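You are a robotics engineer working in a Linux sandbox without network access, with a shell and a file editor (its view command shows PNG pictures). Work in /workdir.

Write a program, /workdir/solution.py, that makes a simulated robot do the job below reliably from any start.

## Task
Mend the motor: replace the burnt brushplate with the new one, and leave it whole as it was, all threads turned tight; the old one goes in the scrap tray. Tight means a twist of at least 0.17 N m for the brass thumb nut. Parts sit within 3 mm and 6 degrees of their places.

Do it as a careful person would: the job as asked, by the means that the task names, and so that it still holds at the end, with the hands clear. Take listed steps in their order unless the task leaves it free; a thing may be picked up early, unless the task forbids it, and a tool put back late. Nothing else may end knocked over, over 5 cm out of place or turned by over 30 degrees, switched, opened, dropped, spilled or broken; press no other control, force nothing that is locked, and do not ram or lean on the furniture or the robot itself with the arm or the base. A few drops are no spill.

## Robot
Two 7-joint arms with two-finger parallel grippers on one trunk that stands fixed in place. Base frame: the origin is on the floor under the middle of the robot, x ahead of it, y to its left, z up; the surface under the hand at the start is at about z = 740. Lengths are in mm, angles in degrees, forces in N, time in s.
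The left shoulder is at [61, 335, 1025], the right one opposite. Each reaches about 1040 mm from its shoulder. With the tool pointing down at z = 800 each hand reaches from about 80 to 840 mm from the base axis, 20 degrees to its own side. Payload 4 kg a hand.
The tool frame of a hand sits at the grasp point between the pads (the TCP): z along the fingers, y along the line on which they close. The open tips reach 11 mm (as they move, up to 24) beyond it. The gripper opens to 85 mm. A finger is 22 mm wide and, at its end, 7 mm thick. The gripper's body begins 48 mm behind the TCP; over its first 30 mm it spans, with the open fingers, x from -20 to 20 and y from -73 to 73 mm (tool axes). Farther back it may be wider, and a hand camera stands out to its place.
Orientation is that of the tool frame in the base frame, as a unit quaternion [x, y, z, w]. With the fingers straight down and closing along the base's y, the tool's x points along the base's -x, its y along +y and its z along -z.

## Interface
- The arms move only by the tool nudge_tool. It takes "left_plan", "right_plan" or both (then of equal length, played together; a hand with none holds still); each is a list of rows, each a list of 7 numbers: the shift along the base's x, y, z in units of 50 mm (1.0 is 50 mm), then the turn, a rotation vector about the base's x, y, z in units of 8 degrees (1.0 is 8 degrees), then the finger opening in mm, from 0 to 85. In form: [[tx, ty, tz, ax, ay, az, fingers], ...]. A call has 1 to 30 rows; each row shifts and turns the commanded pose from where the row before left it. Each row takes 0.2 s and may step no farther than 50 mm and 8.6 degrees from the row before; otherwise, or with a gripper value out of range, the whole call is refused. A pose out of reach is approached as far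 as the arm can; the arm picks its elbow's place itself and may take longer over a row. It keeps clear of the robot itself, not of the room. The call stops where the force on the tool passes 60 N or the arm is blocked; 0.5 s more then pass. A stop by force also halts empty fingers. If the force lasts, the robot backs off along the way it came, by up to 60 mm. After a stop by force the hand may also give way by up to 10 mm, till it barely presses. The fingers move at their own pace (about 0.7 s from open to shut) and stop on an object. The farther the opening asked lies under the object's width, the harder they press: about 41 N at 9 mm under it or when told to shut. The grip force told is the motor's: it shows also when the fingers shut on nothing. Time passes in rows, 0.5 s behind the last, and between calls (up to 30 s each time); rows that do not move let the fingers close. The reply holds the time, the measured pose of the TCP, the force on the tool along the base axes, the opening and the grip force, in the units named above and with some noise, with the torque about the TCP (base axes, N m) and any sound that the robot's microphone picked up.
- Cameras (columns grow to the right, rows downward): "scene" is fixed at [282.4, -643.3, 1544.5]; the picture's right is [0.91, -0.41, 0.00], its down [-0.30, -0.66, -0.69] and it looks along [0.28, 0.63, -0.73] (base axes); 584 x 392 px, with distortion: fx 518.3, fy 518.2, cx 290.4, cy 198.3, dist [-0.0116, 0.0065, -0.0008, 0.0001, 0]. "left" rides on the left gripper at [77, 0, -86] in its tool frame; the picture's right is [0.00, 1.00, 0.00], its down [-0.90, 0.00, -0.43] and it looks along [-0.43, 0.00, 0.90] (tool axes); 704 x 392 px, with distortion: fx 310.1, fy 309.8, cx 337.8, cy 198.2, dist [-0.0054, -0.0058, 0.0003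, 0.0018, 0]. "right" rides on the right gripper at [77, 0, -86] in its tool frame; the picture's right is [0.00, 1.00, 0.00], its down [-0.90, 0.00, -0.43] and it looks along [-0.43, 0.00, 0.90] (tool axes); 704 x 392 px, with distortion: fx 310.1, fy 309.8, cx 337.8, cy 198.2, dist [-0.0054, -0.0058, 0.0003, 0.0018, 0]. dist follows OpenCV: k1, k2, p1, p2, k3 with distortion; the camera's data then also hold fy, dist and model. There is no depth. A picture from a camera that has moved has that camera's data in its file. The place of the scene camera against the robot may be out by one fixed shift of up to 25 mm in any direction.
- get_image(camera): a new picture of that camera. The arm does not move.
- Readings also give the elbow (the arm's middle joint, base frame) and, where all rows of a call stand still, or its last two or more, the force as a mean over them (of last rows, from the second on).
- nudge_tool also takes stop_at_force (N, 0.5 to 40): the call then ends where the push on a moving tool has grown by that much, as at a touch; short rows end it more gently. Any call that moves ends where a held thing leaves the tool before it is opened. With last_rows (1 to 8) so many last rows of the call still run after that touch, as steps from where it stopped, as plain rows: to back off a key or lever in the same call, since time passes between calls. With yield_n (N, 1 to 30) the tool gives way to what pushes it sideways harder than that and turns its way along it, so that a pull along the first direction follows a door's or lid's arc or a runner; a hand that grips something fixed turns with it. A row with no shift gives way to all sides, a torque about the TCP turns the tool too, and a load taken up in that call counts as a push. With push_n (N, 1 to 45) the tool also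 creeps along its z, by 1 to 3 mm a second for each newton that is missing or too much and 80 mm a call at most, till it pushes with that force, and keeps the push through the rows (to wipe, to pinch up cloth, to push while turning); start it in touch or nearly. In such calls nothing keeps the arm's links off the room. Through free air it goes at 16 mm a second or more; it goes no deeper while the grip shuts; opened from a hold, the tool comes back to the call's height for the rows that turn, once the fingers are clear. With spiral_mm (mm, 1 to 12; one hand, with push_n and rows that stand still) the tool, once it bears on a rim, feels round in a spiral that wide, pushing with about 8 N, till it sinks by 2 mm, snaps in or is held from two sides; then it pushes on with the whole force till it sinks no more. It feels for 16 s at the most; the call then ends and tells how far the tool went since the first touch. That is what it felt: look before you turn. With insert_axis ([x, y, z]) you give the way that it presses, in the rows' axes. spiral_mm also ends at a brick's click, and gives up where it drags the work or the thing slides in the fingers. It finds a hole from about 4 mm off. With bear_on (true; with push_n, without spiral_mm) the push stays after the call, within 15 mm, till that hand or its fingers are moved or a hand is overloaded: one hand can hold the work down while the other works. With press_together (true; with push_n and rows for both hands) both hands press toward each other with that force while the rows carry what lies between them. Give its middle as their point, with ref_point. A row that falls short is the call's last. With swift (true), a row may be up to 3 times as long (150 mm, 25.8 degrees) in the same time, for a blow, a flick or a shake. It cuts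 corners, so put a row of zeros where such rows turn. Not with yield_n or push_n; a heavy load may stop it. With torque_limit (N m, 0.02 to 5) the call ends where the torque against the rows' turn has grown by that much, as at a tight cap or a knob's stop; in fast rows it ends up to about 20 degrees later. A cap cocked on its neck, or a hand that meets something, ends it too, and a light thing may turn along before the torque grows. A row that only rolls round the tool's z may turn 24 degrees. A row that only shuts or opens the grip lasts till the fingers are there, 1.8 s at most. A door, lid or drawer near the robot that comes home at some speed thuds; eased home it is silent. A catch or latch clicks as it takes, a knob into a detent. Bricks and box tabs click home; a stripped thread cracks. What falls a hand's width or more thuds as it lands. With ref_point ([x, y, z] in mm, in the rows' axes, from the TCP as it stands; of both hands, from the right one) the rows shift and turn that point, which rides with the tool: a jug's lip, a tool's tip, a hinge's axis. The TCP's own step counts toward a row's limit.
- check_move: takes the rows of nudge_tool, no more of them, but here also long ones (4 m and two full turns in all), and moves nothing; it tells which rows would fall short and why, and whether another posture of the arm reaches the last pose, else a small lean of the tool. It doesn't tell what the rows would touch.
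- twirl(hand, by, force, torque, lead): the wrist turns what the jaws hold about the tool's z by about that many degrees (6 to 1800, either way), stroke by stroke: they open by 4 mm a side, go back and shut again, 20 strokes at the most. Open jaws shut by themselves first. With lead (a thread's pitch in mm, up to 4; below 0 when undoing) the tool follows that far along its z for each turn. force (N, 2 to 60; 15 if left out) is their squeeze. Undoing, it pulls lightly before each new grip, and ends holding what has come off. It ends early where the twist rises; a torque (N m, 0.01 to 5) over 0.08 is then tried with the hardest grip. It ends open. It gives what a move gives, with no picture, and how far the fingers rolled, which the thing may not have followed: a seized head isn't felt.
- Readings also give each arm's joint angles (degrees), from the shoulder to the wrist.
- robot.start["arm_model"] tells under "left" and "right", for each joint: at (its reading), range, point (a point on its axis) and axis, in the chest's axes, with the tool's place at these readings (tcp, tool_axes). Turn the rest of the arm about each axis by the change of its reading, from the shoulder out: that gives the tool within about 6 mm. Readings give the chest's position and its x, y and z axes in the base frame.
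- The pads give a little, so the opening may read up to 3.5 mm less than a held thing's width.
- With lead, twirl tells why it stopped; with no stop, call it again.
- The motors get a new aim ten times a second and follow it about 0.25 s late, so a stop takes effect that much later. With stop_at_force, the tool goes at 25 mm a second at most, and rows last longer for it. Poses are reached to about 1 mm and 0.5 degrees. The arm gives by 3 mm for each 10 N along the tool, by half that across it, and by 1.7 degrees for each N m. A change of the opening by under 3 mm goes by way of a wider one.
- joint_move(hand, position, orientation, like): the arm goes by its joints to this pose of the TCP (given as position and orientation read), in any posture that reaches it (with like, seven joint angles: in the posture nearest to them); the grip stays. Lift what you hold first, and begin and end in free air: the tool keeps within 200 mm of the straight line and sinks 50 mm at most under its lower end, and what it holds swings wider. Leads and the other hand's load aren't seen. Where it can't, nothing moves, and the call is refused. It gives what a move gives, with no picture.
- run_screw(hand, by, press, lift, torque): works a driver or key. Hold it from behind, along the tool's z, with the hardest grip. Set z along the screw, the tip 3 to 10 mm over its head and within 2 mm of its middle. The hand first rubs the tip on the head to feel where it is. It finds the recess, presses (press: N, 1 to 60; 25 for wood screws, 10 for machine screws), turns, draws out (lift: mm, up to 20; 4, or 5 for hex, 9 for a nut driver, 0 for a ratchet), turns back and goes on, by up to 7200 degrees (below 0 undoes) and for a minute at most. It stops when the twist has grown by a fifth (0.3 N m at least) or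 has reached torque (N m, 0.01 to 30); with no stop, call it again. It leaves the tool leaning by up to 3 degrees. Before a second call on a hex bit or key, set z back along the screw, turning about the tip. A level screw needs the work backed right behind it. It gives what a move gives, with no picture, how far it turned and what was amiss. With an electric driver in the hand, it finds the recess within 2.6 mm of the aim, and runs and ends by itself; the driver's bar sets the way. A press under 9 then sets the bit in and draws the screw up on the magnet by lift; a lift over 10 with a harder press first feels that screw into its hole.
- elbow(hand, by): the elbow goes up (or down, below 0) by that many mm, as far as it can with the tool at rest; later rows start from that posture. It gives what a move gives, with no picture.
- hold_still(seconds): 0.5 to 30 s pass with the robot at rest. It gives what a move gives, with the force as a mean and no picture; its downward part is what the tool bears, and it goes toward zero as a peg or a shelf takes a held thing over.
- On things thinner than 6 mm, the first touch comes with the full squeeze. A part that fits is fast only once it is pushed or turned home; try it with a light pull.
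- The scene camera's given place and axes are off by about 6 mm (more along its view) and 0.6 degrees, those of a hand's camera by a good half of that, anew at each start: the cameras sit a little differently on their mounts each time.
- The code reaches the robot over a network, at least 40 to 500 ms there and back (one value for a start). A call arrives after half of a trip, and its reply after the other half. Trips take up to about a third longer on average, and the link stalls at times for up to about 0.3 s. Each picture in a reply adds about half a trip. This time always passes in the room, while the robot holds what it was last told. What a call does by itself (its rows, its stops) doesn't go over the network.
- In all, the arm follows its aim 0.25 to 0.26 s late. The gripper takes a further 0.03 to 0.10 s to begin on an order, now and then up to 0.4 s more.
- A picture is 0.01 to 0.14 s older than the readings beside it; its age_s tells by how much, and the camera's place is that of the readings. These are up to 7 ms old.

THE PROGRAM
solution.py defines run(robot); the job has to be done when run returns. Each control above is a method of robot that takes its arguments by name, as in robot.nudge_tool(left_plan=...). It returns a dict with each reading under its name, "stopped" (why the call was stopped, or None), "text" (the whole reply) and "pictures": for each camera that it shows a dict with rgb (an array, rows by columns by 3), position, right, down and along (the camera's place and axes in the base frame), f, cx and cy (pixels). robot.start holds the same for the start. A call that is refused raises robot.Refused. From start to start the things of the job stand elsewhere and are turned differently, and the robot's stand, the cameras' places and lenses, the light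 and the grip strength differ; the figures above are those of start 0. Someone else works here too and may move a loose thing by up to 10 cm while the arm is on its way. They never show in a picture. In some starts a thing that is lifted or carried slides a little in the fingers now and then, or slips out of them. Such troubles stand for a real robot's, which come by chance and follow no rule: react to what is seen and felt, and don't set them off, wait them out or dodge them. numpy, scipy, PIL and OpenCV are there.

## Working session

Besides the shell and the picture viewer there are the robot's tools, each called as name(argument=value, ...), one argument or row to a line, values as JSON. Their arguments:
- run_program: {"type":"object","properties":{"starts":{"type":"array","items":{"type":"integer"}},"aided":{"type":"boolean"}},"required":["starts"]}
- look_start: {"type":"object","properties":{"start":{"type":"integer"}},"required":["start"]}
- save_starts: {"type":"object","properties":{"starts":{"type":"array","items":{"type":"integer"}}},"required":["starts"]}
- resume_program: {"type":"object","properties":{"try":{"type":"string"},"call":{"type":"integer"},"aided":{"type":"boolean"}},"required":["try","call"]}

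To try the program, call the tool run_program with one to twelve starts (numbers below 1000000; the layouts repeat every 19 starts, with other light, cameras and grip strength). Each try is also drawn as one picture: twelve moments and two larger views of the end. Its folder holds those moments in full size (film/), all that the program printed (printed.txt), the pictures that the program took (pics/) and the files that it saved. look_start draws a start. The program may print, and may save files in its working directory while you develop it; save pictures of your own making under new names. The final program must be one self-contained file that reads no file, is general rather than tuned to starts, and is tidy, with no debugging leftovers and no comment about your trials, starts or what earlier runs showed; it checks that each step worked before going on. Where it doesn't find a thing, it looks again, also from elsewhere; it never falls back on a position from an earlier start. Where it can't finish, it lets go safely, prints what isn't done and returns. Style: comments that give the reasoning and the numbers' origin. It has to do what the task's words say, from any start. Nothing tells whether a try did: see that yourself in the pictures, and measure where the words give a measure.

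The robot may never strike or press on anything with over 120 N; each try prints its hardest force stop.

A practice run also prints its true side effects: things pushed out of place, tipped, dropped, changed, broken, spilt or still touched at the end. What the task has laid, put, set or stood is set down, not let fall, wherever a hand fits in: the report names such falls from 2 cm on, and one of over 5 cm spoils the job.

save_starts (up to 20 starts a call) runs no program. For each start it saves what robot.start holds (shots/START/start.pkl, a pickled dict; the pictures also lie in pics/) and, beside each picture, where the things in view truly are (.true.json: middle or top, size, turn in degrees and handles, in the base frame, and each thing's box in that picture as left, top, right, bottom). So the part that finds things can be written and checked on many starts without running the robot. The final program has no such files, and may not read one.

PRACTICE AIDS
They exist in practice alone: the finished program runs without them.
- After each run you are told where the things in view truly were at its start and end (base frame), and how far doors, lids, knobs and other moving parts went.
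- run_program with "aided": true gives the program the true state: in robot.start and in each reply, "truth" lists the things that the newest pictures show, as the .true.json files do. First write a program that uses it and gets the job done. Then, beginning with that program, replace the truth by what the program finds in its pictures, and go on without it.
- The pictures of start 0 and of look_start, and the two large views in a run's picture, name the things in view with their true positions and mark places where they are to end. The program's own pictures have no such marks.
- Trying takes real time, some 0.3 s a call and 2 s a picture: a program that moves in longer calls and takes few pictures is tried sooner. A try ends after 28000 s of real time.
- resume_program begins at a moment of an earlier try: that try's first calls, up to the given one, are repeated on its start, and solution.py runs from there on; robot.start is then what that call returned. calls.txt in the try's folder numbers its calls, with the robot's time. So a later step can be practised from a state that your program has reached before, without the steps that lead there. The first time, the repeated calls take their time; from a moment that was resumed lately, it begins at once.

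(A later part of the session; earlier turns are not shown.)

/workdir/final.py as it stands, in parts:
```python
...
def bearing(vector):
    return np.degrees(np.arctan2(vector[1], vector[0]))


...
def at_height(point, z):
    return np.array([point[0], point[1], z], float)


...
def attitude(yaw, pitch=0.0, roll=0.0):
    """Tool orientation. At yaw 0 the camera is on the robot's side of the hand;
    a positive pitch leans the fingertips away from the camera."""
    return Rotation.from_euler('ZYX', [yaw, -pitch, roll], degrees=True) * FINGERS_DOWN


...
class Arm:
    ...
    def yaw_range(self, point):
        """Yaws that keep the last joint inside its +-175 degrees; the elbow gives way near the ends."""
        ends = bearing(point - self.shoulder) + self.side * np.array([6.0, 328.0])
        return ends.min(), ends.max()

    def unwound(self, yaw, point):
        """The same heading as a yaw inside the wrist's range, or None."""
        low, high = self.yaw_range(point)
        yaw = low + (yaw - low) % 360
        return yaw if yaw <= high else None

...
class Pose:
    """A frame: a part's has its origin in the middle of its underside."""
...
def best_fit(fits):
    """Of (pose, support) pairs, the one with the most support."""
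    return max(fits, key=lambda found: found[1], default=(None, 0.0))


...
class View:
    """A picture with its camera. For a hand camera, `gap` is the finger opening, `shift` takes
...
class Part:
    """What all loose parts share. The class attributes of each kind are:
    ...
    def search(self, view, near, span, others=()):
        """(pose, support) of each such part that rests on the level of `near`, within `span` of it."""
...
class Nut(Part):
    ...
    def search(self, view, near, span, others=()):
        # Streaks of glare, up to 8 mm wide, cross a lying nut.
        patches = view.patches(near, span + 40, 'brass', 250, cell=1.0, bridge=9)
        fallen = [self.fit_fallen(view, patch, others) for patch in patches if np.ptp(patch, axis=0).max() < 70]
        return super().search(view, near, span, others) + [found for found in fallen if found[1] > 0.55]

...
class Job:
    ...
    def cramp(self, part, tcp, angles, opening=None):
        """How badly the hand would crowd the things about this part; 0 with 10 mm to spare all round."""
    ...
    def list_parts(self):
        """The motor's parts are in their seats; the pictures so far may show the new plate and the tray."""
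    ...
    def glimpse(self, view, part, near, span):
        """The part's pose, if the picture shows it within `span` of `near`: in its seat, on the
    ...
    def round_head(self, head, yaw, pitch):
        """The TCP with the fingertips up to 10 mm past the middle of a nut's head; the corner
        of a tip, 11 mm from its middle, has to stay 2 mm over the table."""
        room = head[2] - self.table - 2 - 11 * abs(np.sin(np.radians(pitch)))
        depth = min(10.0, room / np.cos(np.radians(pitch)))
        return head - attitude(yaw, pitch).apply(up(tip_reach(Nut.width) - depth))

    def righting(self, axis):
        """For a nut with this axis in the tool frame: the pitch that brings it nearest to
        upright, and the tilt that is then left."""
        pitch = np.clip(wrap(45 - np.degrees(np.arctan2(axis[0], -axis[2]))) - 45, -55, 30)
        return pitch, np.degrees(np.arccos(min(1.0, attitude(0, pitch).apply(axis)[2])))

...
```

run_program(
  starts=[104,105,106,107,108,109,110,111,112,113,114,115],
)

```text
start 104: the program ran to its end; ended at 909 s after 398 calls; force stops 0; side effects: none; picture: runs/035_start104/film.png
truly, at the start (base frame, mm): new brushplate middle [692.0, 136.0, 747.0], turned 91.0 degrees; motor end cover middle [635.0, 0.0, 831.0], turned -90.0 degrees; brass thumb nut middle [635.0, 38.0, 850.0], turned -90.0 degrees; brass thumb nut middle [635.0, -38.0, 850.0], turned -90.0 degrees; scrap tray top [638.0, -199.0, 744.0], turned -104.0 degrees; scrap tray middle [638.0, -199.0, 752.0], turned -104.0 degrees
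truly, at the end (base frame, mm): motor end cover middle [635.0, 0.0, 831.0], turned -91.0 degrees; brass thumb nut middle [635.0, 38.0, 850.0], turned -111.0 degrees; brass thumb nut middle [635.0, -38.0, 850.0], turned -177.0 degrees; burnt brushplate middle [639.0, -201.0, 751.0], turned -135.0 degrees; scrap tray top [638.0, -199.0, 744.0], turned -104.0 degrees

start 105: the program ran to its end; ended at 915 s after 379 calls; force stops 0; side effects: none; picture: runs/035_start105/film.png
truly, at the start (base frame, mm): new brushplate middle [616.0, 258.0, 747.0], turned 59.0 degrees; motor end cover middle [535.0, 100.0, 831.0], turned -90.0 degrees; brass thumb nut middle [535.0, 138.0, 850.0], turned -90.0 degrees; brass thumb nut middle [535.0, 62.0, 850.0], turned -90.0 degrees; scrap tray top [589.0, -69.0, 744.0], turned -86.0 degrees; scrap tray middle [589.0, -69.0, 752.0], turned -86.0 degrees
truly, at the end (base frame, mm): motor end cover middle [535.0, 100.0, 831.0], turned -91.0 degrees; brass thumb nut middle [535.0, 138.0, 850.0], turned -117.0 degrees; brass thumb nut middle [535.0, 62.0, 850.0], turned -174.0 degrees; burnt brushplate middle [590.0, -71.0, 751.0], turned -135.0 degrees; scrap tray top [589.0, -69.0, 744.0], turned -86.0 degrees; white loom lead middle [523.0, -376.0, 744.0]; blue loom lead middle [564.0, -454.0, 744.0]; red loom lead middle [570.0, -412.0, 744.0]; blue loom plug middle [604.0, -532.0, 748.0], turned 180.0 degrees
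screw on the left nut: the left nut is not seen where it should be

start 106: the program ran to its end; ended at 816 s after 382 calls; force stops 0; side effects: none; picture: runs/035_start106/film.png
truly, at the start (base frame, mm): new brushplate middle [509.0, 250.0, 747.0], turned 97.0 degrees; motor end cover middle [535.0, 0.0, 831.0], turned -90.0 degrees; brass thumb nut middle [535.0, 38.0, 850.0], turned -90.0 degrees; brass thumb nut middle [535.0, -38.0, 850.0], turned -90.0 degrees; scrap tray top [617.0, -192.0, 744.0], turned -83.0 degrees; scrap tray middle [617.0, -192.0, 752.0], turned -83.0 degrees; white loom lead middle [524.0, -476.0, 744.0]; white loom plug middle [669.0, -410.0, 748.0], turned -90.0 degrees; red loom lead middle [570.0, -511.0, 744.0]; blue loom lead middle [565.0, -554.0, 744.0]; motor leaflet middle [831.0, -62.0, 873.0], turned -92.0 degrees
truly, at the end (base frame, mm): new brushplate middle [535.0, 0.0, 822.0], turned -89.0 degrees; motor end cover middle [536.0, 0.0, 831.0], turned -89.0 degrees; brass thumb nut middle [535.0, 38.0, 850.0], turned -81.0 degrees; brass thumb nut middle [535.0, -38.0, 850.0], turned -84.0 degrees; burnt brushplate middle [620.0, -193.0, 751.0], turned -45.0 degrees; scrap tray top [617.0, -192.0, 744.0], turned -83.0 degrees; white loom lead middle [524.0, -476.0, 744.0]; blue loom lead middle [565.0, -554.0, 744.0]; red loom lead middle [570.0, -511.0, 744.0]

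start 107: the program ran to its end; ended at 1458 s after 780 calls; force stops 0; side effects: none; picture: runs/035_start107/film.png
truly, at the start (base frame, mm): new brushplate middle [541.0, 184.0, 747.0], turned -58.0 degrees; motor end cover middle [585.0, -50.0, 831.0], turned -90.0 degrees; brass thumb nut middle [585.0, -12.0, 850.0], turned -90.0 degrees; brass thumb nut middle [585.0, -88.0, 850.0], turned -90.0 degrees; scrap tray top [499.0, -209.0, 744.0], turned -98.0 degrees; scrap tray middle [499.0, -209.0, 752.0], turned -98.0 degrees; white loom lead middle [574.0, -526.0, 744.0]; white loom plug middle [719.0, -460.0, 748.0], turned -90.0 degrees; red loom lead middle [620.0, -561.0, 744.0]
truly, at the end (base frame, mm): new brushplate middle [585.0, -49.0, 822.0], turned -91.0 degrees; motor end cover middle [586.0, -50.0, 831.0], turned -91.0 degrees; brass thumb nut middle [585.0, -12.0, 850.0], turned -85.0 degrees; brass thumb nut middle [585.0, -88.0, 850.0], turned -118.0 degrees; burnt brushplate middle [503.0, -212.0, 751.0], turned -45.0 degrees; scrap tray top [499.0, -209.0, 744.0], turned -98.0 degrees; white loom lead middle [574.0, -526.0, 744.0]
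take off the right nut: the right nut has slipped out of the fingers
screw on the right nut: the right nut does not stay upright
screw on the right nut: right arm stopped in row 6 (right hand): the held thing left the tool
screw on the right nut: the right nut has slipped out of the fingers
screw on the right nut: the right nut does not stay upright
screw on the right nut: right arm stopped in row 6 (right hand): the held thing left the tool
screw on the right nut: right arm stopped in row 13 (right hand): the held thing left the tool

start 108: the program ran to its end; ended at 842 s after 352 calls; force stops 0; side effects: none; picture: runs/035_start108/film.png
truly, at the start (base frame, mm): new brushplate middle [425.0, 51.0, 747.0], turned -16.0 degrees; motor end cover middle [585.0, 0.0, 831.0], turned -90.0 degrees; brass thumb nut middle [585.0, 38.0, 850.0], turned -90.0 degrees; brass thumb nut middle [585.0, -38.0, 850.0], turned -90.0 degrees; scrap tray top [635.0, -210.0, 744.0], turned -67.0 degrees; scrap tray middle [635.0, -210.0, 752.0], turned -67.0 degrees
truly, at the end (base frame, mm): new brushplate middle [585.0, 0.0, 822.0], turned -91.0 degrees; motor end cover middle [586.0, 0.0, 831.0], turned -91.0 degrees; brass thumb nut middle [585.0, 38.0, 850.0], turned -84.0 degrees; brass thumb nut middle [585.0, -38.0, 850.0], turned -90.0 degrees; burnt brushplate middle [639.0, -210.0, 751.0], turned -45.0 degrees; scrap tray top [635.0, -210.0, 744.0], turned -67.0 degrees; white loom lead middle [574.0, -476.0, 744.0]

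start 109: the program ran to its end; ended at 833 s after 349 calls; force stops 0; side effects: none; picture: runs/035_start109/film.png
truly, at the start (base frame, mm): new brushplate middle [441.0, 114.0, 747.0], turned 163.0 degrees; motor end cover middle [535.0, -50.0, 831.0], turned -90.0 degrees; brass thumb nut middle [535.0, -12.0, 850.0], turned -90.0 degrees; brass thumb nut middle [535.0, -88.0, 850.0], turned -90.0 degrees; scrap tray top [608.0, -300.0, 744.0], turned -86.0 degrees; scrap tray middle [608.0, -300.0, 752.0], turned -86.0 degrees; white loom lead middle [524.0, -526.0, 744.0]; white loom plug middle [669.0, -460.0, 748.0], turned -90.0 degrees; red loom lead middle [570.0, -561.0, 744.0]; motor leaflet middle [757.0, 49.0, 873.0], turned -89.0 degrees
truly, at the end (base frame, mm): new brushplate middle [535.0, -51.0, 822.0], turned -90.0 degrees; motor end cover middle [535.0, -49.0, 831.0], turned -91.0 degrees; brass thumb nut middle [535.0, -12.0, 850.0], turned -87.0 degrees; brass thumb nut middle [535.0, -88.0, 850.0], turned -95.0 degrees; burnt brushplate middle [609.0, -302.0, 751.0], turned -60.0 degrees; scrap tray top [608.0, -300.0, 744.0], turned -86.0 degrees; white loom lead middle [524.0, -526.0, 744.0]; red loom lead middle [570.0, -561.0, 744.0]; blue loom lead middle [565.0, -604.0, 744.0]

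start 110: the program ran to its end; ended at 895 s after 369 calls; force stops 0; side effects: none; picture: runs/035_start110/film.png
truly, at the start (base frame, mm): new brushplate middle [425.0, 198.0, 747.0], turned 116.0 degrees; motor end cover middle [535.0, 50.0, 831.0], turned -90.0 degrees; brass thumb nut middle [535.0, 88.0, 850.0], turned -90.0 degrees; brass thumb nut middle [535.0, 12.0, 850.0], turned -90.0 degrees; scrap tray top [683.0, -179.0, 744.0], turned -84.0 degrees; motor leaflet middle [745.0, 138.0, 873.0], turned -94.0 degrees; scrap tray middle [683.0, -179.0, 752.0], turned -84.0 degrees; white loom lead middle [523.0, -426.0, 744.0]
truly, at the end (base frame, mm): new brushplate middle [535.0, 51.0, 822.0], turned -90.0 degrees; motor end cover middle [535.0, 51.0, 831.0], turned -90.0 degrees; brass thumb nut middle [535.0, 88.0, 850.0], turned -74.0 degrees; brass thumb nut middle [535.0, 12.0, 850.0], turned -83.0 degrees; burnt brushplate middle [684.0, -176.0, 751.0], turned -39.0 degrees; scrap tray top [683.0, -179.0, 744.0], turned -84.0 degrees; white loom lead middle [523.0, -426.0, 744.0]; blue loom lead middle [564.0, -504.0, 744.0]; red loom lead middle [570.0, -462.0, 744.0]; blue loom plug middle [604.0, -582.0, 748.0], turned 180.0 degrees
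take off the insulating disc: right arm stopped in row 8 (right hand): the held thing left the tool

start 111: the program ran to its end; ended at 801 s after 344 calls; force stops 0; side effects: none; picture: runs/035_start111/film.png
truly, at the start (base frame, mm): new brushplate middle [541.0, 167.0, 747.0], turned -116.0 degrees; motor end cover middle [685.0, -50.0, 831.0], turned -90.0 degrees; brass thumb nut middle [685.0, -12.0, 850.0], turned -90.0 degrees; brass thumb nut middle [685.0, -88.0, 850.0], turned -90.0 degrees; scrap tray top [658.0, -314.0, 744.0], turned -108.0 degrees; scrap tray middle [658.0, -314.0, 752.0], turned -108.0 degrees
truly, at the end (base frame, mm): new brushplate middle [685.0, -50.0, 822.0], turned -91.0 degrees; motor end cover middle [685.0, -50.0, 831.0], turned -91.0 degrees; brass thumb nut middle [685.0, -12.0, 850.0], turned -93.0 degrees; brass thumb nut middle [685.0, -88.0, 850.0], turned -99.0 degrees; burnt brushplate middle [660.0, -316.0, 751.0], turned -60.0 degrees; scrap tray top [658.0, -314.0, 744.0], turned -108.0 degrees

start 112: the program ran to its end; ended at 922 s after 409 calls; force stops 0; side effects: none; picture: runs/035_start112/film.png
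truly, at the start (base frame, mm): new brushplate middle [658.0, 203.0, 747.0], turned -120.0 degrees; motor end cover middle [585.0, 0.0, 831.0], turned -90.0 degrees; brass thumb nut middle [585.0, 38.0, 850.0], turned -90.0 degrees; brass thumb nut middle [585.0, -38.0, 850.0], turned -90.0 degrees; scrap tray top [551.0, -255.0, 744.0], turned -55.0 degrees; scrap tray middle [551.0, -255.0, 752.0], turned -55.0 degrees; white loom lead middle [574.0, -476.0, 744.0]; white loom plug middle [719.0, -410.0, 748.0], turned -90.0 degrees; red loom lead middle [620.0, -511.0, 744.0]
truly, at the end (base frame, mm): motor end cover middle [585.0, 1.0, 831.0], turned -91.0 degrees; brass thumb nut middle [585.0, 38.0, 850.0], turned -115.0 degrees; brass thumb nut middle [585.0, -38.0, 850.0], turned -91.0 degrees; burnt brushplate middle [551.0, -254.0, 751.0], turned -135.0 degrees; scrap tray top [551.0, -255.0, 744.0], turned -55.0 degrees; white loom lead middle [574.0, -476.0, 744.0]

start 113: the program ran to its end; ended at 792 s after 347 calls; force stops 0; side effects: none; picture: runs/035_start113/film.png
truly, at the start (base frame, mm): new brushplate middle [563.0, 96.0, 747.0], turned 73.0 degrees; motor end cover middle [585.0, -50.0, 831.0], turned -90.0 degrees; brass thumb nut middle [585.0, -12.0, 850.0], turned -90.0 degrees; brass thumb nut middle [585.0, -88.0, 850.0], turned -90.0 degrees; scrap tray top [620.0, -313.0, 744.0], turned -91.0 degrees; scrap tray middle [620.0, -313.0, 752.0], turned -91.0 degrees; white loom lead middle [574.0, -526.0, 744.0]; white loom plug middle [719.0, -460.0, 748.0], turned -90.0 degrees; red loom lead middle [620.0, -561.0, 744.0]; motor leaflet middle [811.0, 46.0, 873.0], turned -84.0 degrees
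truly, at the end (base frame, mm): new brushplate middle [585.0, -50.0, 822.0], turned -91.0 degrees; motor end cover middle [585.0, -50.0, 831.0], turned -91.0 degrees; brass thumb nut middle [585.0, -12.0, 850.0], turned -87.0 degrees; brass thumb nut middle [585.0, -88.0, 850.0], turned -98.0 degrees; burnt brushplate middle [623.0, -316.0, 751.0], turned -60.0 degrees; scrap tray top [620.0, -313.0, 744.0], turned -91.0 degrees; white loom lead middle [574.0, -526.0, 744.0]

start 114: the program ran to its end; ended at 804 s after 345 calls; force stops 0; side effects: none; picture: runs/035_start114/film.png
truly, at the start (base frame, mm): new brushplate middle [519.0, 130.0, 747.0], turned -38.0 degrees; motor end cover middle [635.0, -50.0, 831.0], turned -90.0 degrees; brass thumb nut middle [635.0, -12.0, 850.0], turned -90.0 degrees; brass thumb nut middle [635.0, -88.0, 850.0], turned -90.0 degrees; scrap tray top [656.0, -320.0, 744.0], turned -116.0 degrees; scrap tray middle [656.0, -320.0, 752.0], turned -116.0 degrees
truly, at the end (base frame, mm): new brushplate middle [635.0, -50.0, 822.0], turned -90.0 degrees; motor end cover middle [636.0, -49.0, 831.0], turned -91.0 degrees; brass thumb nut middle [635.0, -12.0, 850.0], turned -91.0 degrees; brass thumb nut middle [635.0, -88.0, 850.0], turned -97.0 degrees; burnt brushplate middle [657.0, -323.0, 751.0], turned -60.0 degrees; scrap tray top [656.0, -320.0, 744.0], turned -116.0 degrees

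start 115: the program ran to its end; ended at 821 s after 352 calls; force stops 0; side effects: none; picture: runs/035_start115/film.png
truly, at the start (base frame, mm): new brushplate middle [534.0, 190.0, 747.0], turned -143.0 degrees; motor end cover middle [585.0, 0.0, 831.0], turned -90.0 degrees; brass thumb nut middle [585.0, 38.0, 850.0], turned -90.0 degrees; brass thumb nut middle [585.0, -38.0, 850.0], turned -90.0 degrees; scrap tray top [563.0, -226.0, 744.0], turned -90.0 degrees; scrap tray middle [563.0, -226.0, 752.0], turned -90.0 degrees; white loom lead middle [574.0, -476.0, 744.0]; white loom plug middle [719.0, -410.0, 748.0], turned -90.0 degrees; red loom lead middle [620.0, -511.0, 744.0]
truly, at the end (base frame, mm): new brushplate middle [585.0, 0.0, 822.0], turned -91.0 degrees; motor end cover middle [585.0, 1.0, 831.0], turned -91.0 degrees; brass thumb nut middle [585.0, 38.0, 850.0], turned -85.0 degrees; brass thumb nut middle [585.0, -38.0, 850.0], turned -89.0 degrees; burnt brushplate middle [566.0, -227.0, 751.0], turned -45.0 degrees; scrap tray top [563.0, -226.0, 744.0], turned -90.0 degrees; white loom lead middle [574.0, -476.0, 744.0]
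```

View /workdir/runs/035_start107/film.png

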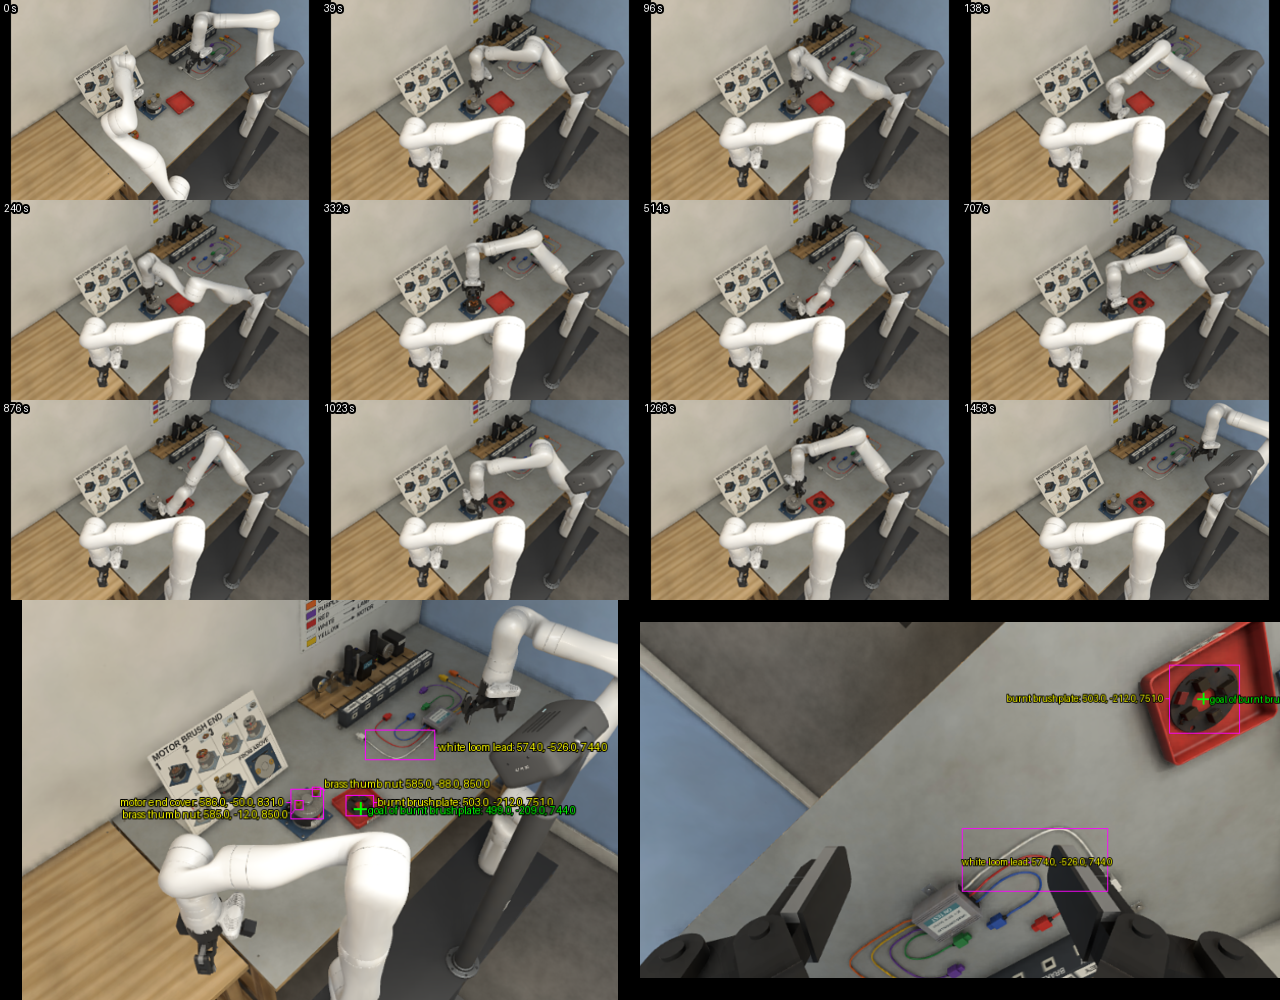

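```bash
cd /workdir; cp solution.py final_035.py; md5sum solution.py; cp -r src src_035; ls runs/035_start107 runs/035_start107/pics | head -30; ls runs/035_start107/pics | wc -l; cat runs/035_start107/printed.txt; head -5 runs/035_start107/calls.txt; grep -h AUDIT runs/034*/printed.txt
```

```text
e8a645a50950f858f1eec25c1eb18488  solution.py
runs/035_start107:
calls.txt
film
film.png
pics
printed.txt
solution.py

runs/035_start107/pics:
000_left.json
000_left.png
000_right.json
000_right.png
000_scene.json
000_scene.png
004_right.json
004_right.png
006_right.json
006_right.png
008_right.json
008_right.png
011_right.json
011_right.png
013_right.json
013_right.png
016_right.json
016_right.png
067_right.json
067_right.png
075_right.json
120
take off the right nut: the right nut has slipped out of the fingers
screw on the right nut: the right nut does not stay upright
screw on the right nut: right arm stopped in row 6 (right hand): the held thing left the tool
screw on the right nut: the right nut has slipped out of the fingers
screw on the right nut: the right nut does not stay upright
screw on the right nut: right arm stopped in row 6 (right hand): the held thing left the tool
screw on the right nut: right arm stopped in row 13 (right hand): the held thing left the tool
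1 4.4 s nudge_tool
2 6.4 s nudge_tool
3 6.5 s get_image
4 8.9 s nudge_tool
5 9.1 s get_image
AUDIT right nut turned on by 8.0
AUDIT left nut turned on by 4.0
AUDIT right nut turned on by 1.0
AUDIT left nut turned on by 1.0
AUDIT right nut turned on by 1.0
AUDIT left nut turned on by 1.0
AUDIT right nut turned on by 1.0
AUDIT left nut turned on by 0.0
AUDIT right nut turned on by 1.0
AUDIT left nut turned on by 1.0
AUDIT right nut turned on by 0.0
AUDIT left nut turned on by 2.0
AUDIT right nut turned on by 1.0
AUDIT left nut turned on by 4.0
AUDIT right nut turned on by 1.0
AUDIT left nut turned on by 1.0
AUDIT right nut turned on by 1.0
AUDIT left nut turned on by 1.0
AUDIT right nut turned on by 0.0
AUDIT left nut turned on by 0.0
AUDIT right nut turned on by 1.0
AUDIT left nut turned on by 1.0
AUDIT right nut turned on by 1.0
AUDIT left nut turned on by 0.0
```

```bash
cd /workdir; ls runs/035_start107/pics/*.png | xargs -n1 basename | tr '\n' ' '; python3 - <<'E'
import glob,cv2,numpy as np,os
fs=sorted(glob.glob('/workdir/runs/035_start107/pics/*.png'))
fs=[f for f in fs if int(os.path.basename(f)[:3])>225]
print(len(fs))
ims=[]
for f in fs[:30]:
    im=cv2.imread(f); im=cv2.resize(im[:, 100:604],(336,261)); cv2.putText(im,os.path.basename(f)[:-4],(4,16),0,0.55,(0,255,255),2); ims.append(im)
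while len(ims)%5: ims.append(ims[0]*0)
cv2.imwrite('/workdir/v/a.png',np.vstack([np.hstack(ims[i:i+5]) for i in range(0,len(ims),5)]))
E
```

```text
000_left.png 000_right.png 000_scene.png 004_right.png 006_right.png 008_right.png 011_right.png 013_right.png 016_right.png 067_right.png 075_right.png 114_right.png 123_right.png 127_right.png 137_right.png 146_right.png 150_right.png 160_right.png 169_right.png 173_right.png 174_right.png 184_right.png 186_right.png 194_right.png 198_right.png 207_right.png 211_right.png 220_right.png 224_right.png 234_right.png 242_right.png 247_right.png 256_right.png 265_right.png 269_right.png 297_right.png 322_right.png 347_right.png 372_right.png 398_right.png 424_right.png 440_right.png 443_right.png 473_right.png 500_right.png 524_right.png 549_right.png 574_right.png 599_right.png 625_right.png 649_right.png 666_right.png 669_right.png 686_right.png 689_right.png 691_right.png 718_right.png 728_right.png 781_right.png 790_right.png 31
```

View /workdir/v/a.png

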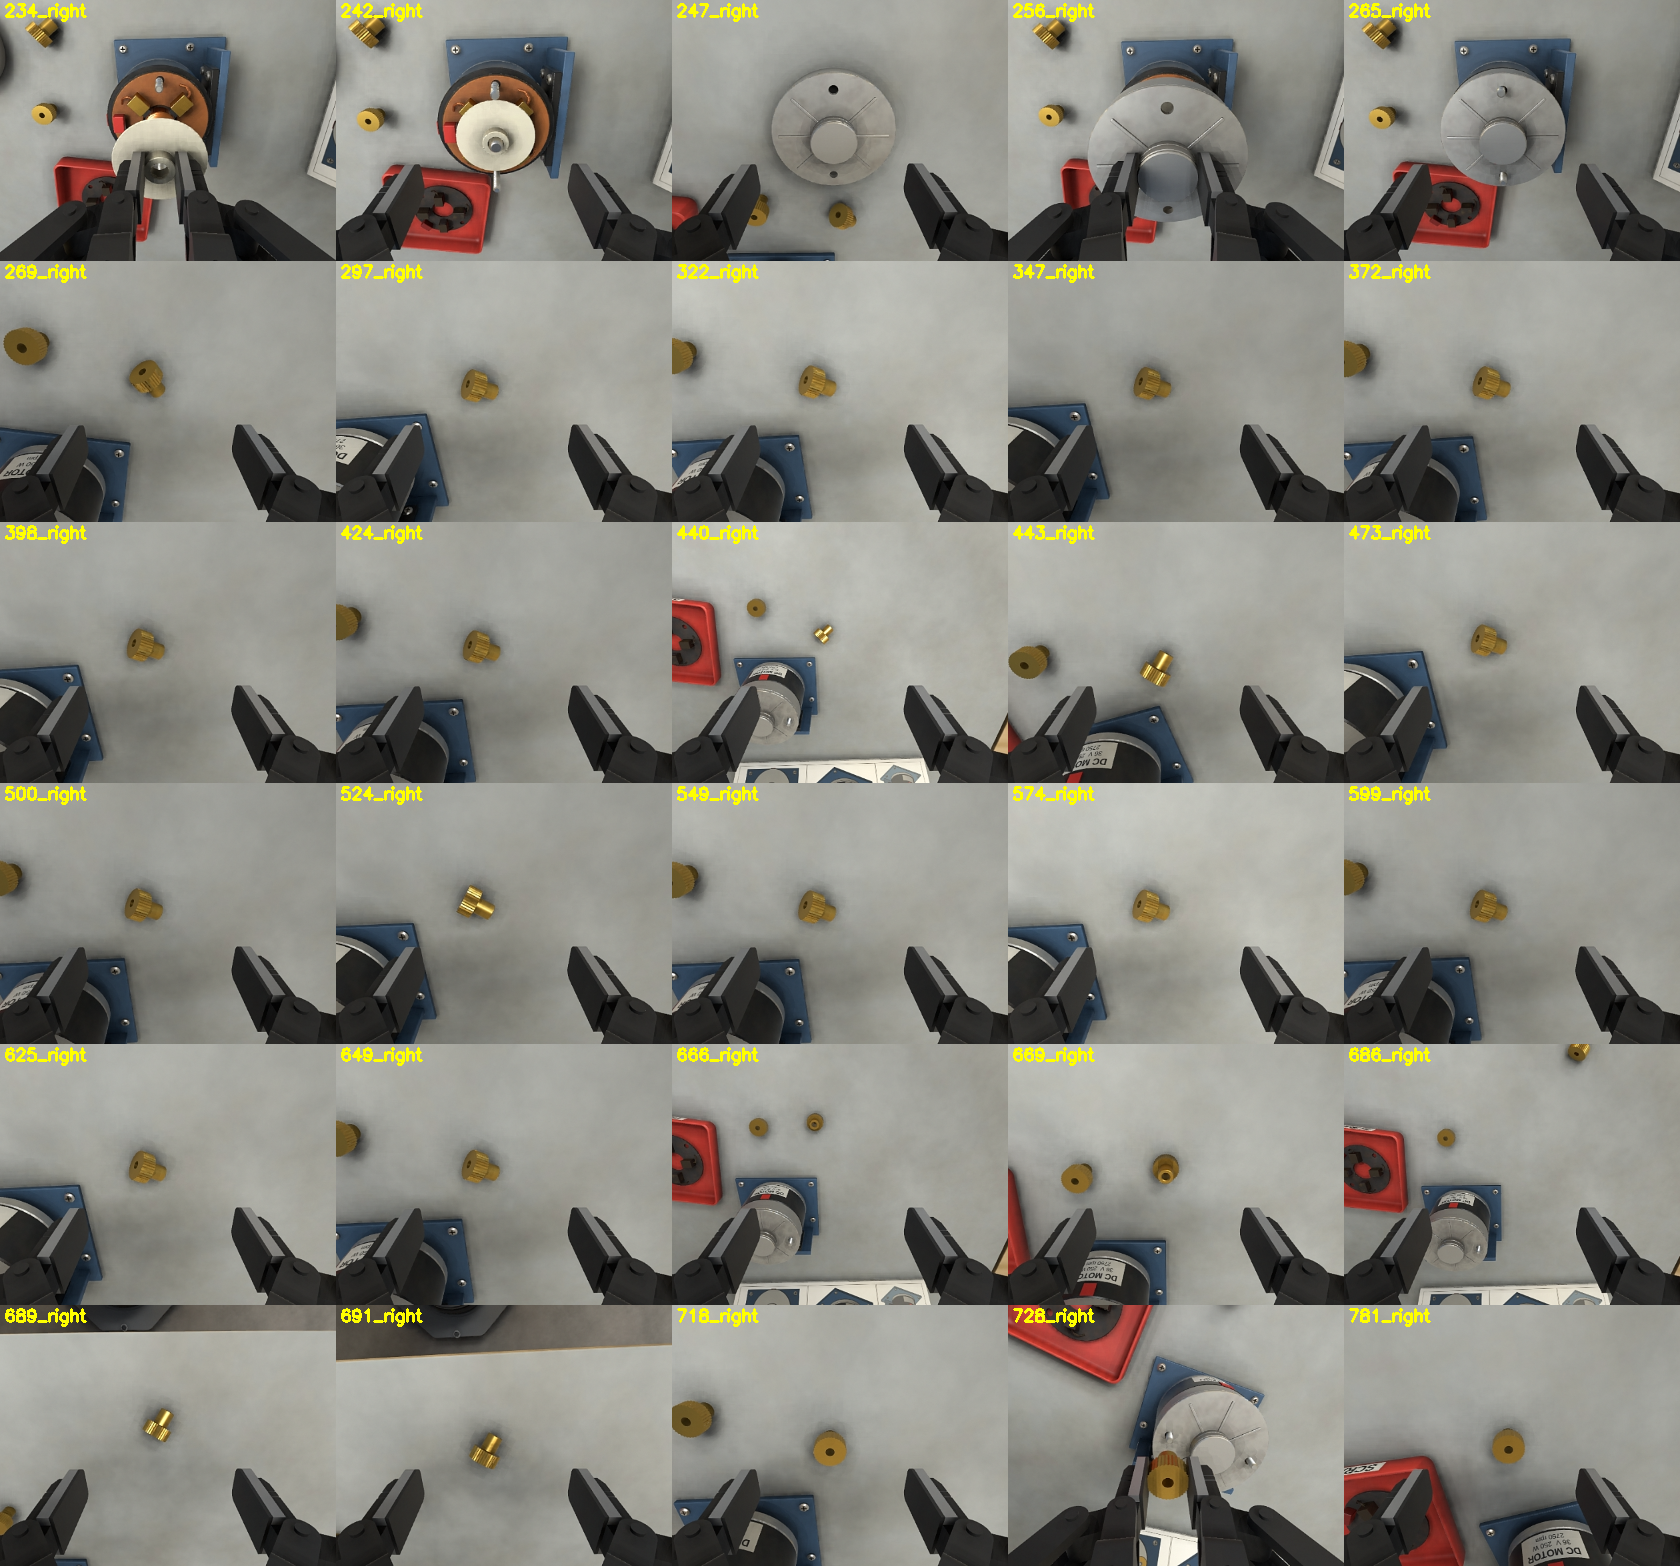

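```bash
cd /workdir; cat src/exp5.py; cat src/exp4.py; sed -n 262,325p runs/035_start107/calls.txt | awk '{printf "%s %s %s; ", $1,$2,$4}'; echo; cat > t53.py <<'E'
import json,cv2,numpy as np
from final import *
np.set_printoptions(suppress=True,precision=1)
def load(n):
    p=json.load(open(f'runs/035_start107/pics/{n}_right.json'))
    p={k:(np.array(v) if isinstance(v,list) else v) for k,v in p.items()}
    p['rgb']=cv2.imread(f'runs/035_start107/pics/{n}_right.png')[...,::-1]
    return p
print(json.load(open('runs/035_start107/pics/297_right.json')))
E
python3 t53.py
```

```text
def run(robot):
    """Practice only: lets each part go on its way once or twice, to exercise the recovery."""
    job = DEV['job'] = Job(Spy(robot))
    rng = np.random.default_rng(int(abs(robot.start['left_position'][1]) * 10) + 1)
    done = {}
    plain = Job.travel
    def travel(self, arm, point, yaw, opening=None):
        part = arm.load
        caller = sys._getframe(1).f_code.co_name
        if part and caller in ('set_down', 'thread', 'check_tray') and DEV['step'] not in ('',) and done.get(DEV['step'], 0) < (2 if 'tray' in DEV['step'] else 1) and (caller != 'check_tray' or rng.random() < 0.3):
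            done[DEV['step']] = done.get(DEV['step'], 0) + 1
            self.rise(arm)
            poses = arm.line(arm.within_reach(at_height(point, max(point[2], self.table + TRAVEL))), yaw)
            poses = poses + poses[-1:] * 2
            k = int(rng.integers(0, len(poses) - 1))
            poses = [(p, a, o if i < k else part.opening) for i, (p, a, o) in enumerate(poses)]
            arm.play(poses)
            log('DROPPED', part.name, 'near', poses[min(k + 1, len(poses) - 1)][0], 'motor', self.motor.origin, 'tray', self.tray.origin)
            raise Trouble(f'test drop at {np.round(poses[min(k + 1, len(poses) - 1)][0] - self.motor.origin)}')
        return plain(self, arm, point, yaw, opening)
    Job.travel = travel
    steps = Job.steps
    def named(self):
        for name, step in steps(self):
            DEV['step'] = name
            yield name, step
    Job.steps = named
    job.run()
    print('calls', DEV['calls'], 'pictures', DEV['n'], 'time', DEV['t'])


def run(robot):
    job = DEV['job'] = Job(Spy(robot))
    job.find_motor()
    for arm in job.arms:
        job.use(arm)
        point = arm.within_reach(job.motor.origin + [-90, 50 * arm.side, 330])
        job.travel(arm, point, arm.easy_yaw(point))
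        arm.stuck = True; job.rise(arm)
        print(arm.name, 'usual', arm.position, arm.angles, arm.read('joint angles'))
        u = arm.POSTURE
        for joints in ([*u[:5], 50, u[6]], [*u[:5], 10, u[6]], [*u[:4], 70, 0, 80], [*u[:4], 150, -10, 0], [*u[:4], 150, -50, 0], [*u[:4], 160, -89, -20]):
            joints = np.array(joints, float); tool = arm.tool_at(joints)
            arm.reply = job.robot.joint_move(hand=arm.name, position=tool.origin.tolist(), orientation=tool.turn.as_quat().tolist(), like=joints.tolist())
            arm.adopt_reading()
        print('flipped', arm.position, arm.angles, arm.read('joint angles'))
        arm.go(point, 0.0)
        arm.go(point - up(150), 0.0)
        print('low', arm.position, arm.angles, arm.read('joint angles'), arm.is_contorted())
        t = DEV['t']; job.rise(arm)
        print('unwound', round(DEV['t'] - t), arm.position, arm.angles, arm.read('joint angles'), arm.is_contorted())
        job.travel(arm, point, arm.easy_yaw(point))
        print('back', arm.position, arm.angles, arm.read('joint angles'), arm.is_contorted())
262 496.8 nudge_tool; 263 498.4 nudge_tool; 264 499.6 nudge_tool; 265 500.7 nudge_tool; 266 501.7 nudge_tool; 267 503.8 nudge_tool; 268 504.8 nudge_tool; 269 504.9 check_move; 270 506.8 nudge_tool; 271 508.0 nudge_tool; 272 509.8 nudge_tool; 273 513.7 nudge_tool; 274 514.8 nudge_tool; 275 515.6 nudge_tool; 276 517.0 nudge_tool; 277 519.2 nudge_tool; 278 523.1 nudge_tool; 279 524.5 nudge_tool; 280 524.6 get_image; 281 526.3 nudge_tool; 282 530.1 nudge_tool; 283 530.2 check_move; 284 532.2 nudge_tool; 285 533.9 nudge_tool; 286 534.9 nudge_tool; 287 536.5 nudge_tool; 288 537.8 nudge_tool; 289 538.8 nudge_tool; 290 539.8 nudge_tool; 291 541.9 nudge_tool; 292 543.1 nudge_tool; 293 543.2 check_move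; 294 545.1 nudge_tool; 295 546.3 nudge_tool; 296 548.1 nudge_tool; 297 551.7 nudge_tool; 298 552.8 nudge_tool; 299 553.6 nudge_tool; 300 555.0 nudge_tool; 301 557.1 nudge_tool; 302 560.9 nudge_tool; 303 562.3 nudge_tool; 304 562.5 get_image; 305 564.1 nudge_tool; 306 567.9 nudge_tool; 307 568.1 check_move; 308 569.9 nudge_tool; 309 571.6 nudge_tool; 310 572.6 nudge_tool; 311 574.2 nudge_tool; 312 575.4 nudge_tool; 313 576.5 nudge_tool; 314 577.5 nudge_tool; 315 579.6 nudge_tool; 316 580.9 nudge_tool; 317 581.0 check_move; 318 582.8 nudge_tool; 319 584.0 nudge_tool; 320 586.0 nudge_tool; 321 589.6 nudge_tool; 322 590.7 nudge_tool; 323 591.5 nudge_tool; 324 592.9 nudge_tool; 325 595.0 nudge_tool; 
{'position': [435.7, 91.2, 909.2], 'right': [0.0703, 0.9975, 0.0014], 'down': [0.9012, -0.0642, 0.4286], 'along': [0.4276, -0.0289, -0.9035], 'f': 310.1, 'cx': 337.8, 'cy': 198.2, 'fy': 309.8, 'dist': [-0.0054, -0.0058, 0.0003, 0.0018, 0], 'model': 'radial', 'age_s': 0.033}
```

```bash
cd /workdir; ls shots | head -30; cat > t53.py <<'E'
import json,cv2,numpy as np,pickle,sys
from final import *
np.set_printoptions(suppress=True,precision=1)
def load(n):
    p=json.load(open(f'runs/035_start107/pics/{n}_right.json'))
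    p={k:(np.array(v) if isinstance(v,list) else v) for k,v in p.items()}
    p['rgb']=cv2.imread(f'runs/035_start107/pics/{n}_right.png')[...,::-1]
    return p
class R: start=pickle.load(open('shots/12/start.pkl','rb'))
j=Job(R); j.motor=Pose([585,-50,740]); j.views=[]; j.list_parts(); j.tray=Pose([499,-209,744],yaw=-98)
arm=j.worker=j.active=j.arms[1]
j.new.pose=j.new.home; j.new.lost=False; j.old.pose=j.tray
nut,other=j.nuts
v=View(load(269),85.)
other.pose=best_fit(Part.search(other,v,np.array([470,-70,740.]),80))[0]; print('other',other.pose.origin)
for n in (269,297,322,347,372,443,473,691):
    v=View(load(n),85.)
    nut.pose=j.glimpse(v,nut,at_height(v.tool.origin,740),40)
    print(n,nut.pose.origin,round(nut.pose.tilt),round(bearing(nut.pose.axis)))
    head=nut.pose(nut.head)
    yaws=[arm.unwound(bearing(nut.pose.axis)+t,head) for t in range(0,360,90)]
    print('  yaws',yaws,arm.yaw_range(head))
    leans=[(y,p) for y in yaws if y is not None for p in range(-30,31,15)]
    rows=[]
    for lean in leans:
        pitch,left=j.righting(attitude(*lean).inv().apply(nut.pose.axis))
        c=j.cramp(nut,j.round_head(head,*lean),lean)
        rows.append((c+0.2*left,*lean,c,pitch,left))
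    print(np.array(sorted(rows))[:6])
E
python3 t53.py
```

```text
0
1
10
11
12
13
14
15
16
17
18
2
3
4
5
6
60
61
66
67
68
69
7
70
71
72
73
74
75
76
other [440.8 -60.5 740. ]
269 [468.5  39.6 746.6] 70 -140
  yaws [np.float64(-140.39851581178058), np.float64(-50.398515811780584), None, np.float64(-230.39851581178056)] (np.float64(-285.37386051181494), np.float64(36.62613948818508))
[[   2.1 -140.4  -30.     0.    30.    10.5]
 [   5.1 -140.4  -15.     0.    30.    25.5]
 [   8.1 -140.4    0.     0.    30.    40.5]
 [  11.1 -140.4   15.     0.    30.    55.5]
 [  14.1 -230.4  -15.     0.   -15.    70.5]
 [  14.1 -230.4  -30.     0.   -30.    70.5]]
297 [511.6  85.9 746.6] 70 -122
  yaws [np.float64(-121.71065136949682), np.float64(-31.710651369496816), None, np.float64(-211.71065136949682)] (np.float64(-285.5046254554939), np.float64(36.495374544506106))
[[   2.1 -121.7  -30.     0.    30.    10.5]
 [   5.1 -121.7  -15.     0.    30.    25.5]
 [   8.1 -121.7    0.     0.    30.    40.5]
 [  11.1 -121.7   15.     0.    30.    55.5]
 [  14.1 -211.7  -30.     0.   -30.    70.5]
 [  14.1 -121.7   30.     0.    30.    70.5]]
322 [481.4  56.7 746.6] 70 -123
  yaws [np.float64(-123.05430303960276), np.float64(-33.05430303960276), None, np.float64(-213.05430303960276)] (np.float64(-285.5753561571098), np.float64(36.42464384289021))
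[[   2.1 -123.1  -30.     0.    30.    10.5]
 [   5.1 -123.1  -15.     0.    30.    25.5]
 [   8.1 -123.1    0.     0.    30.    40.5]
 [  11.1 -123.1   15.     0.    30.    55.5]
 [  14.1 -213.1  -30.     0.   -30.    70.5]
 [  14.1 -213.1  -15.     0.   -15.    70.5]]
347 [520.7  96.5 746.6] 70 -122
  yaws [np.float64(-122.39283035569963), np.float64(-32.39283035569963), None, np.float64(-212.39283035569963)] (np.float64(-285.3310313384986), np.float64(36.66896866150142))
[[   2.1 -122.4  -30.     0.    30.    10.5]
 [   5.1 -122.4  -15.     0.    30.    25.5]
 [   8.1 -122.4    0.     0.    30.    40.5]
 [  11.1 -122.4   15.     0.    30.    55.5]
 [  14.1 -212.4  -30.     0.   -30.    70.5]
 [  14.1 -212.4  -15.     0.   -15.    70.5]]
372 [481.4  57.1 746.6] 70 -124
  yaws [np.float64(-123.64853381358822), np.float64(-33.648533813588216), None, np.float64(-213.6485338135882)] (np.float64(-285.5266859543551), np.float64(36.473314045644905))
[[   2.1 -123.6  -30.     0.    30.    10.5]
 [   5.1 -123.6  -15.     0.    30.    25.5]
 [   8.1 -123.6    0.     0.    30.    40.5]
 [  11.1 -123.6   15.     0.    30.    55.5]
 [  14.1  -33.6  -15.     0.   -15.    70.5]
 [  14.1  -33.6   15.     0.    15.    70.5]]
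443 [476.   48.1 746.6] 70 -51
  yaws [np.float64(-50.79673992167838), None, np.float64(-230.7967399216784), np.float64(-140.7967399216784)] (np.float64(-287.31383847059305), np.float64(34.68616152940692))
[[   5.1  -50.8  -15.     0.    30.    25.5]
 [   6.1 -230.8  -15.     0.   -55.    30.5]
 [   8.1  -50.8    0.     0.    30.    40.5]
 [   9.1 -230.8  -30.     0.   -55.    45.5]
 [  11.1  -50.8   15.     0.    30.    55.5]
 [  14.1 -140.8  -15.     0.   -15.    70.5]]
473 [530.5  95.6 746.6] 70 -123
  yaws [np.float64(-122.71739087780014), np.float64(-32.71739087780014), None, np.float64(-212.71739087780014)] (np.float64(-285.9953694988395), np.float64(36.00463050116047))
[[   2.1 -122.7  -30.     0.    30.    10.5]
 [   5.1 -122.7  -15.     0.    30.    25.5]
 [   8.1 -122.7    0.     0.    30.    40.5]
 [  11.1 -122.7   15.     0.    30.    55.5]
 [  14.1 -212.7  -30.     0.   -30.    70.5]
 [  14.1 -212.7  -15.     0.   -15.    70.5]]
691 [312.8 132.7 746.6] 70 -33
  yaws [np.float64(-32.62193192869748), None, np.float64(-212.62193192869745), np.float64(-122.62193192869745)] (np.float64(-268.4753758517022), np.float64(53.52462414829779))
[[   0.  -212.6   30.     0.   -40.5    0. ]
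 [   0.1 -212.6   15.     0.   -55.     0.5]
 [   2.1  -32.6  -30.     0.    30.    10.5]
 [   3.1 -212.6    0.     0.   -55.    15.5]
 [   5.1  -32.6  -15.     0.    30.    25.5]
 [   6.1 -212.6  -15.     0.   -55.    30.5]]
```

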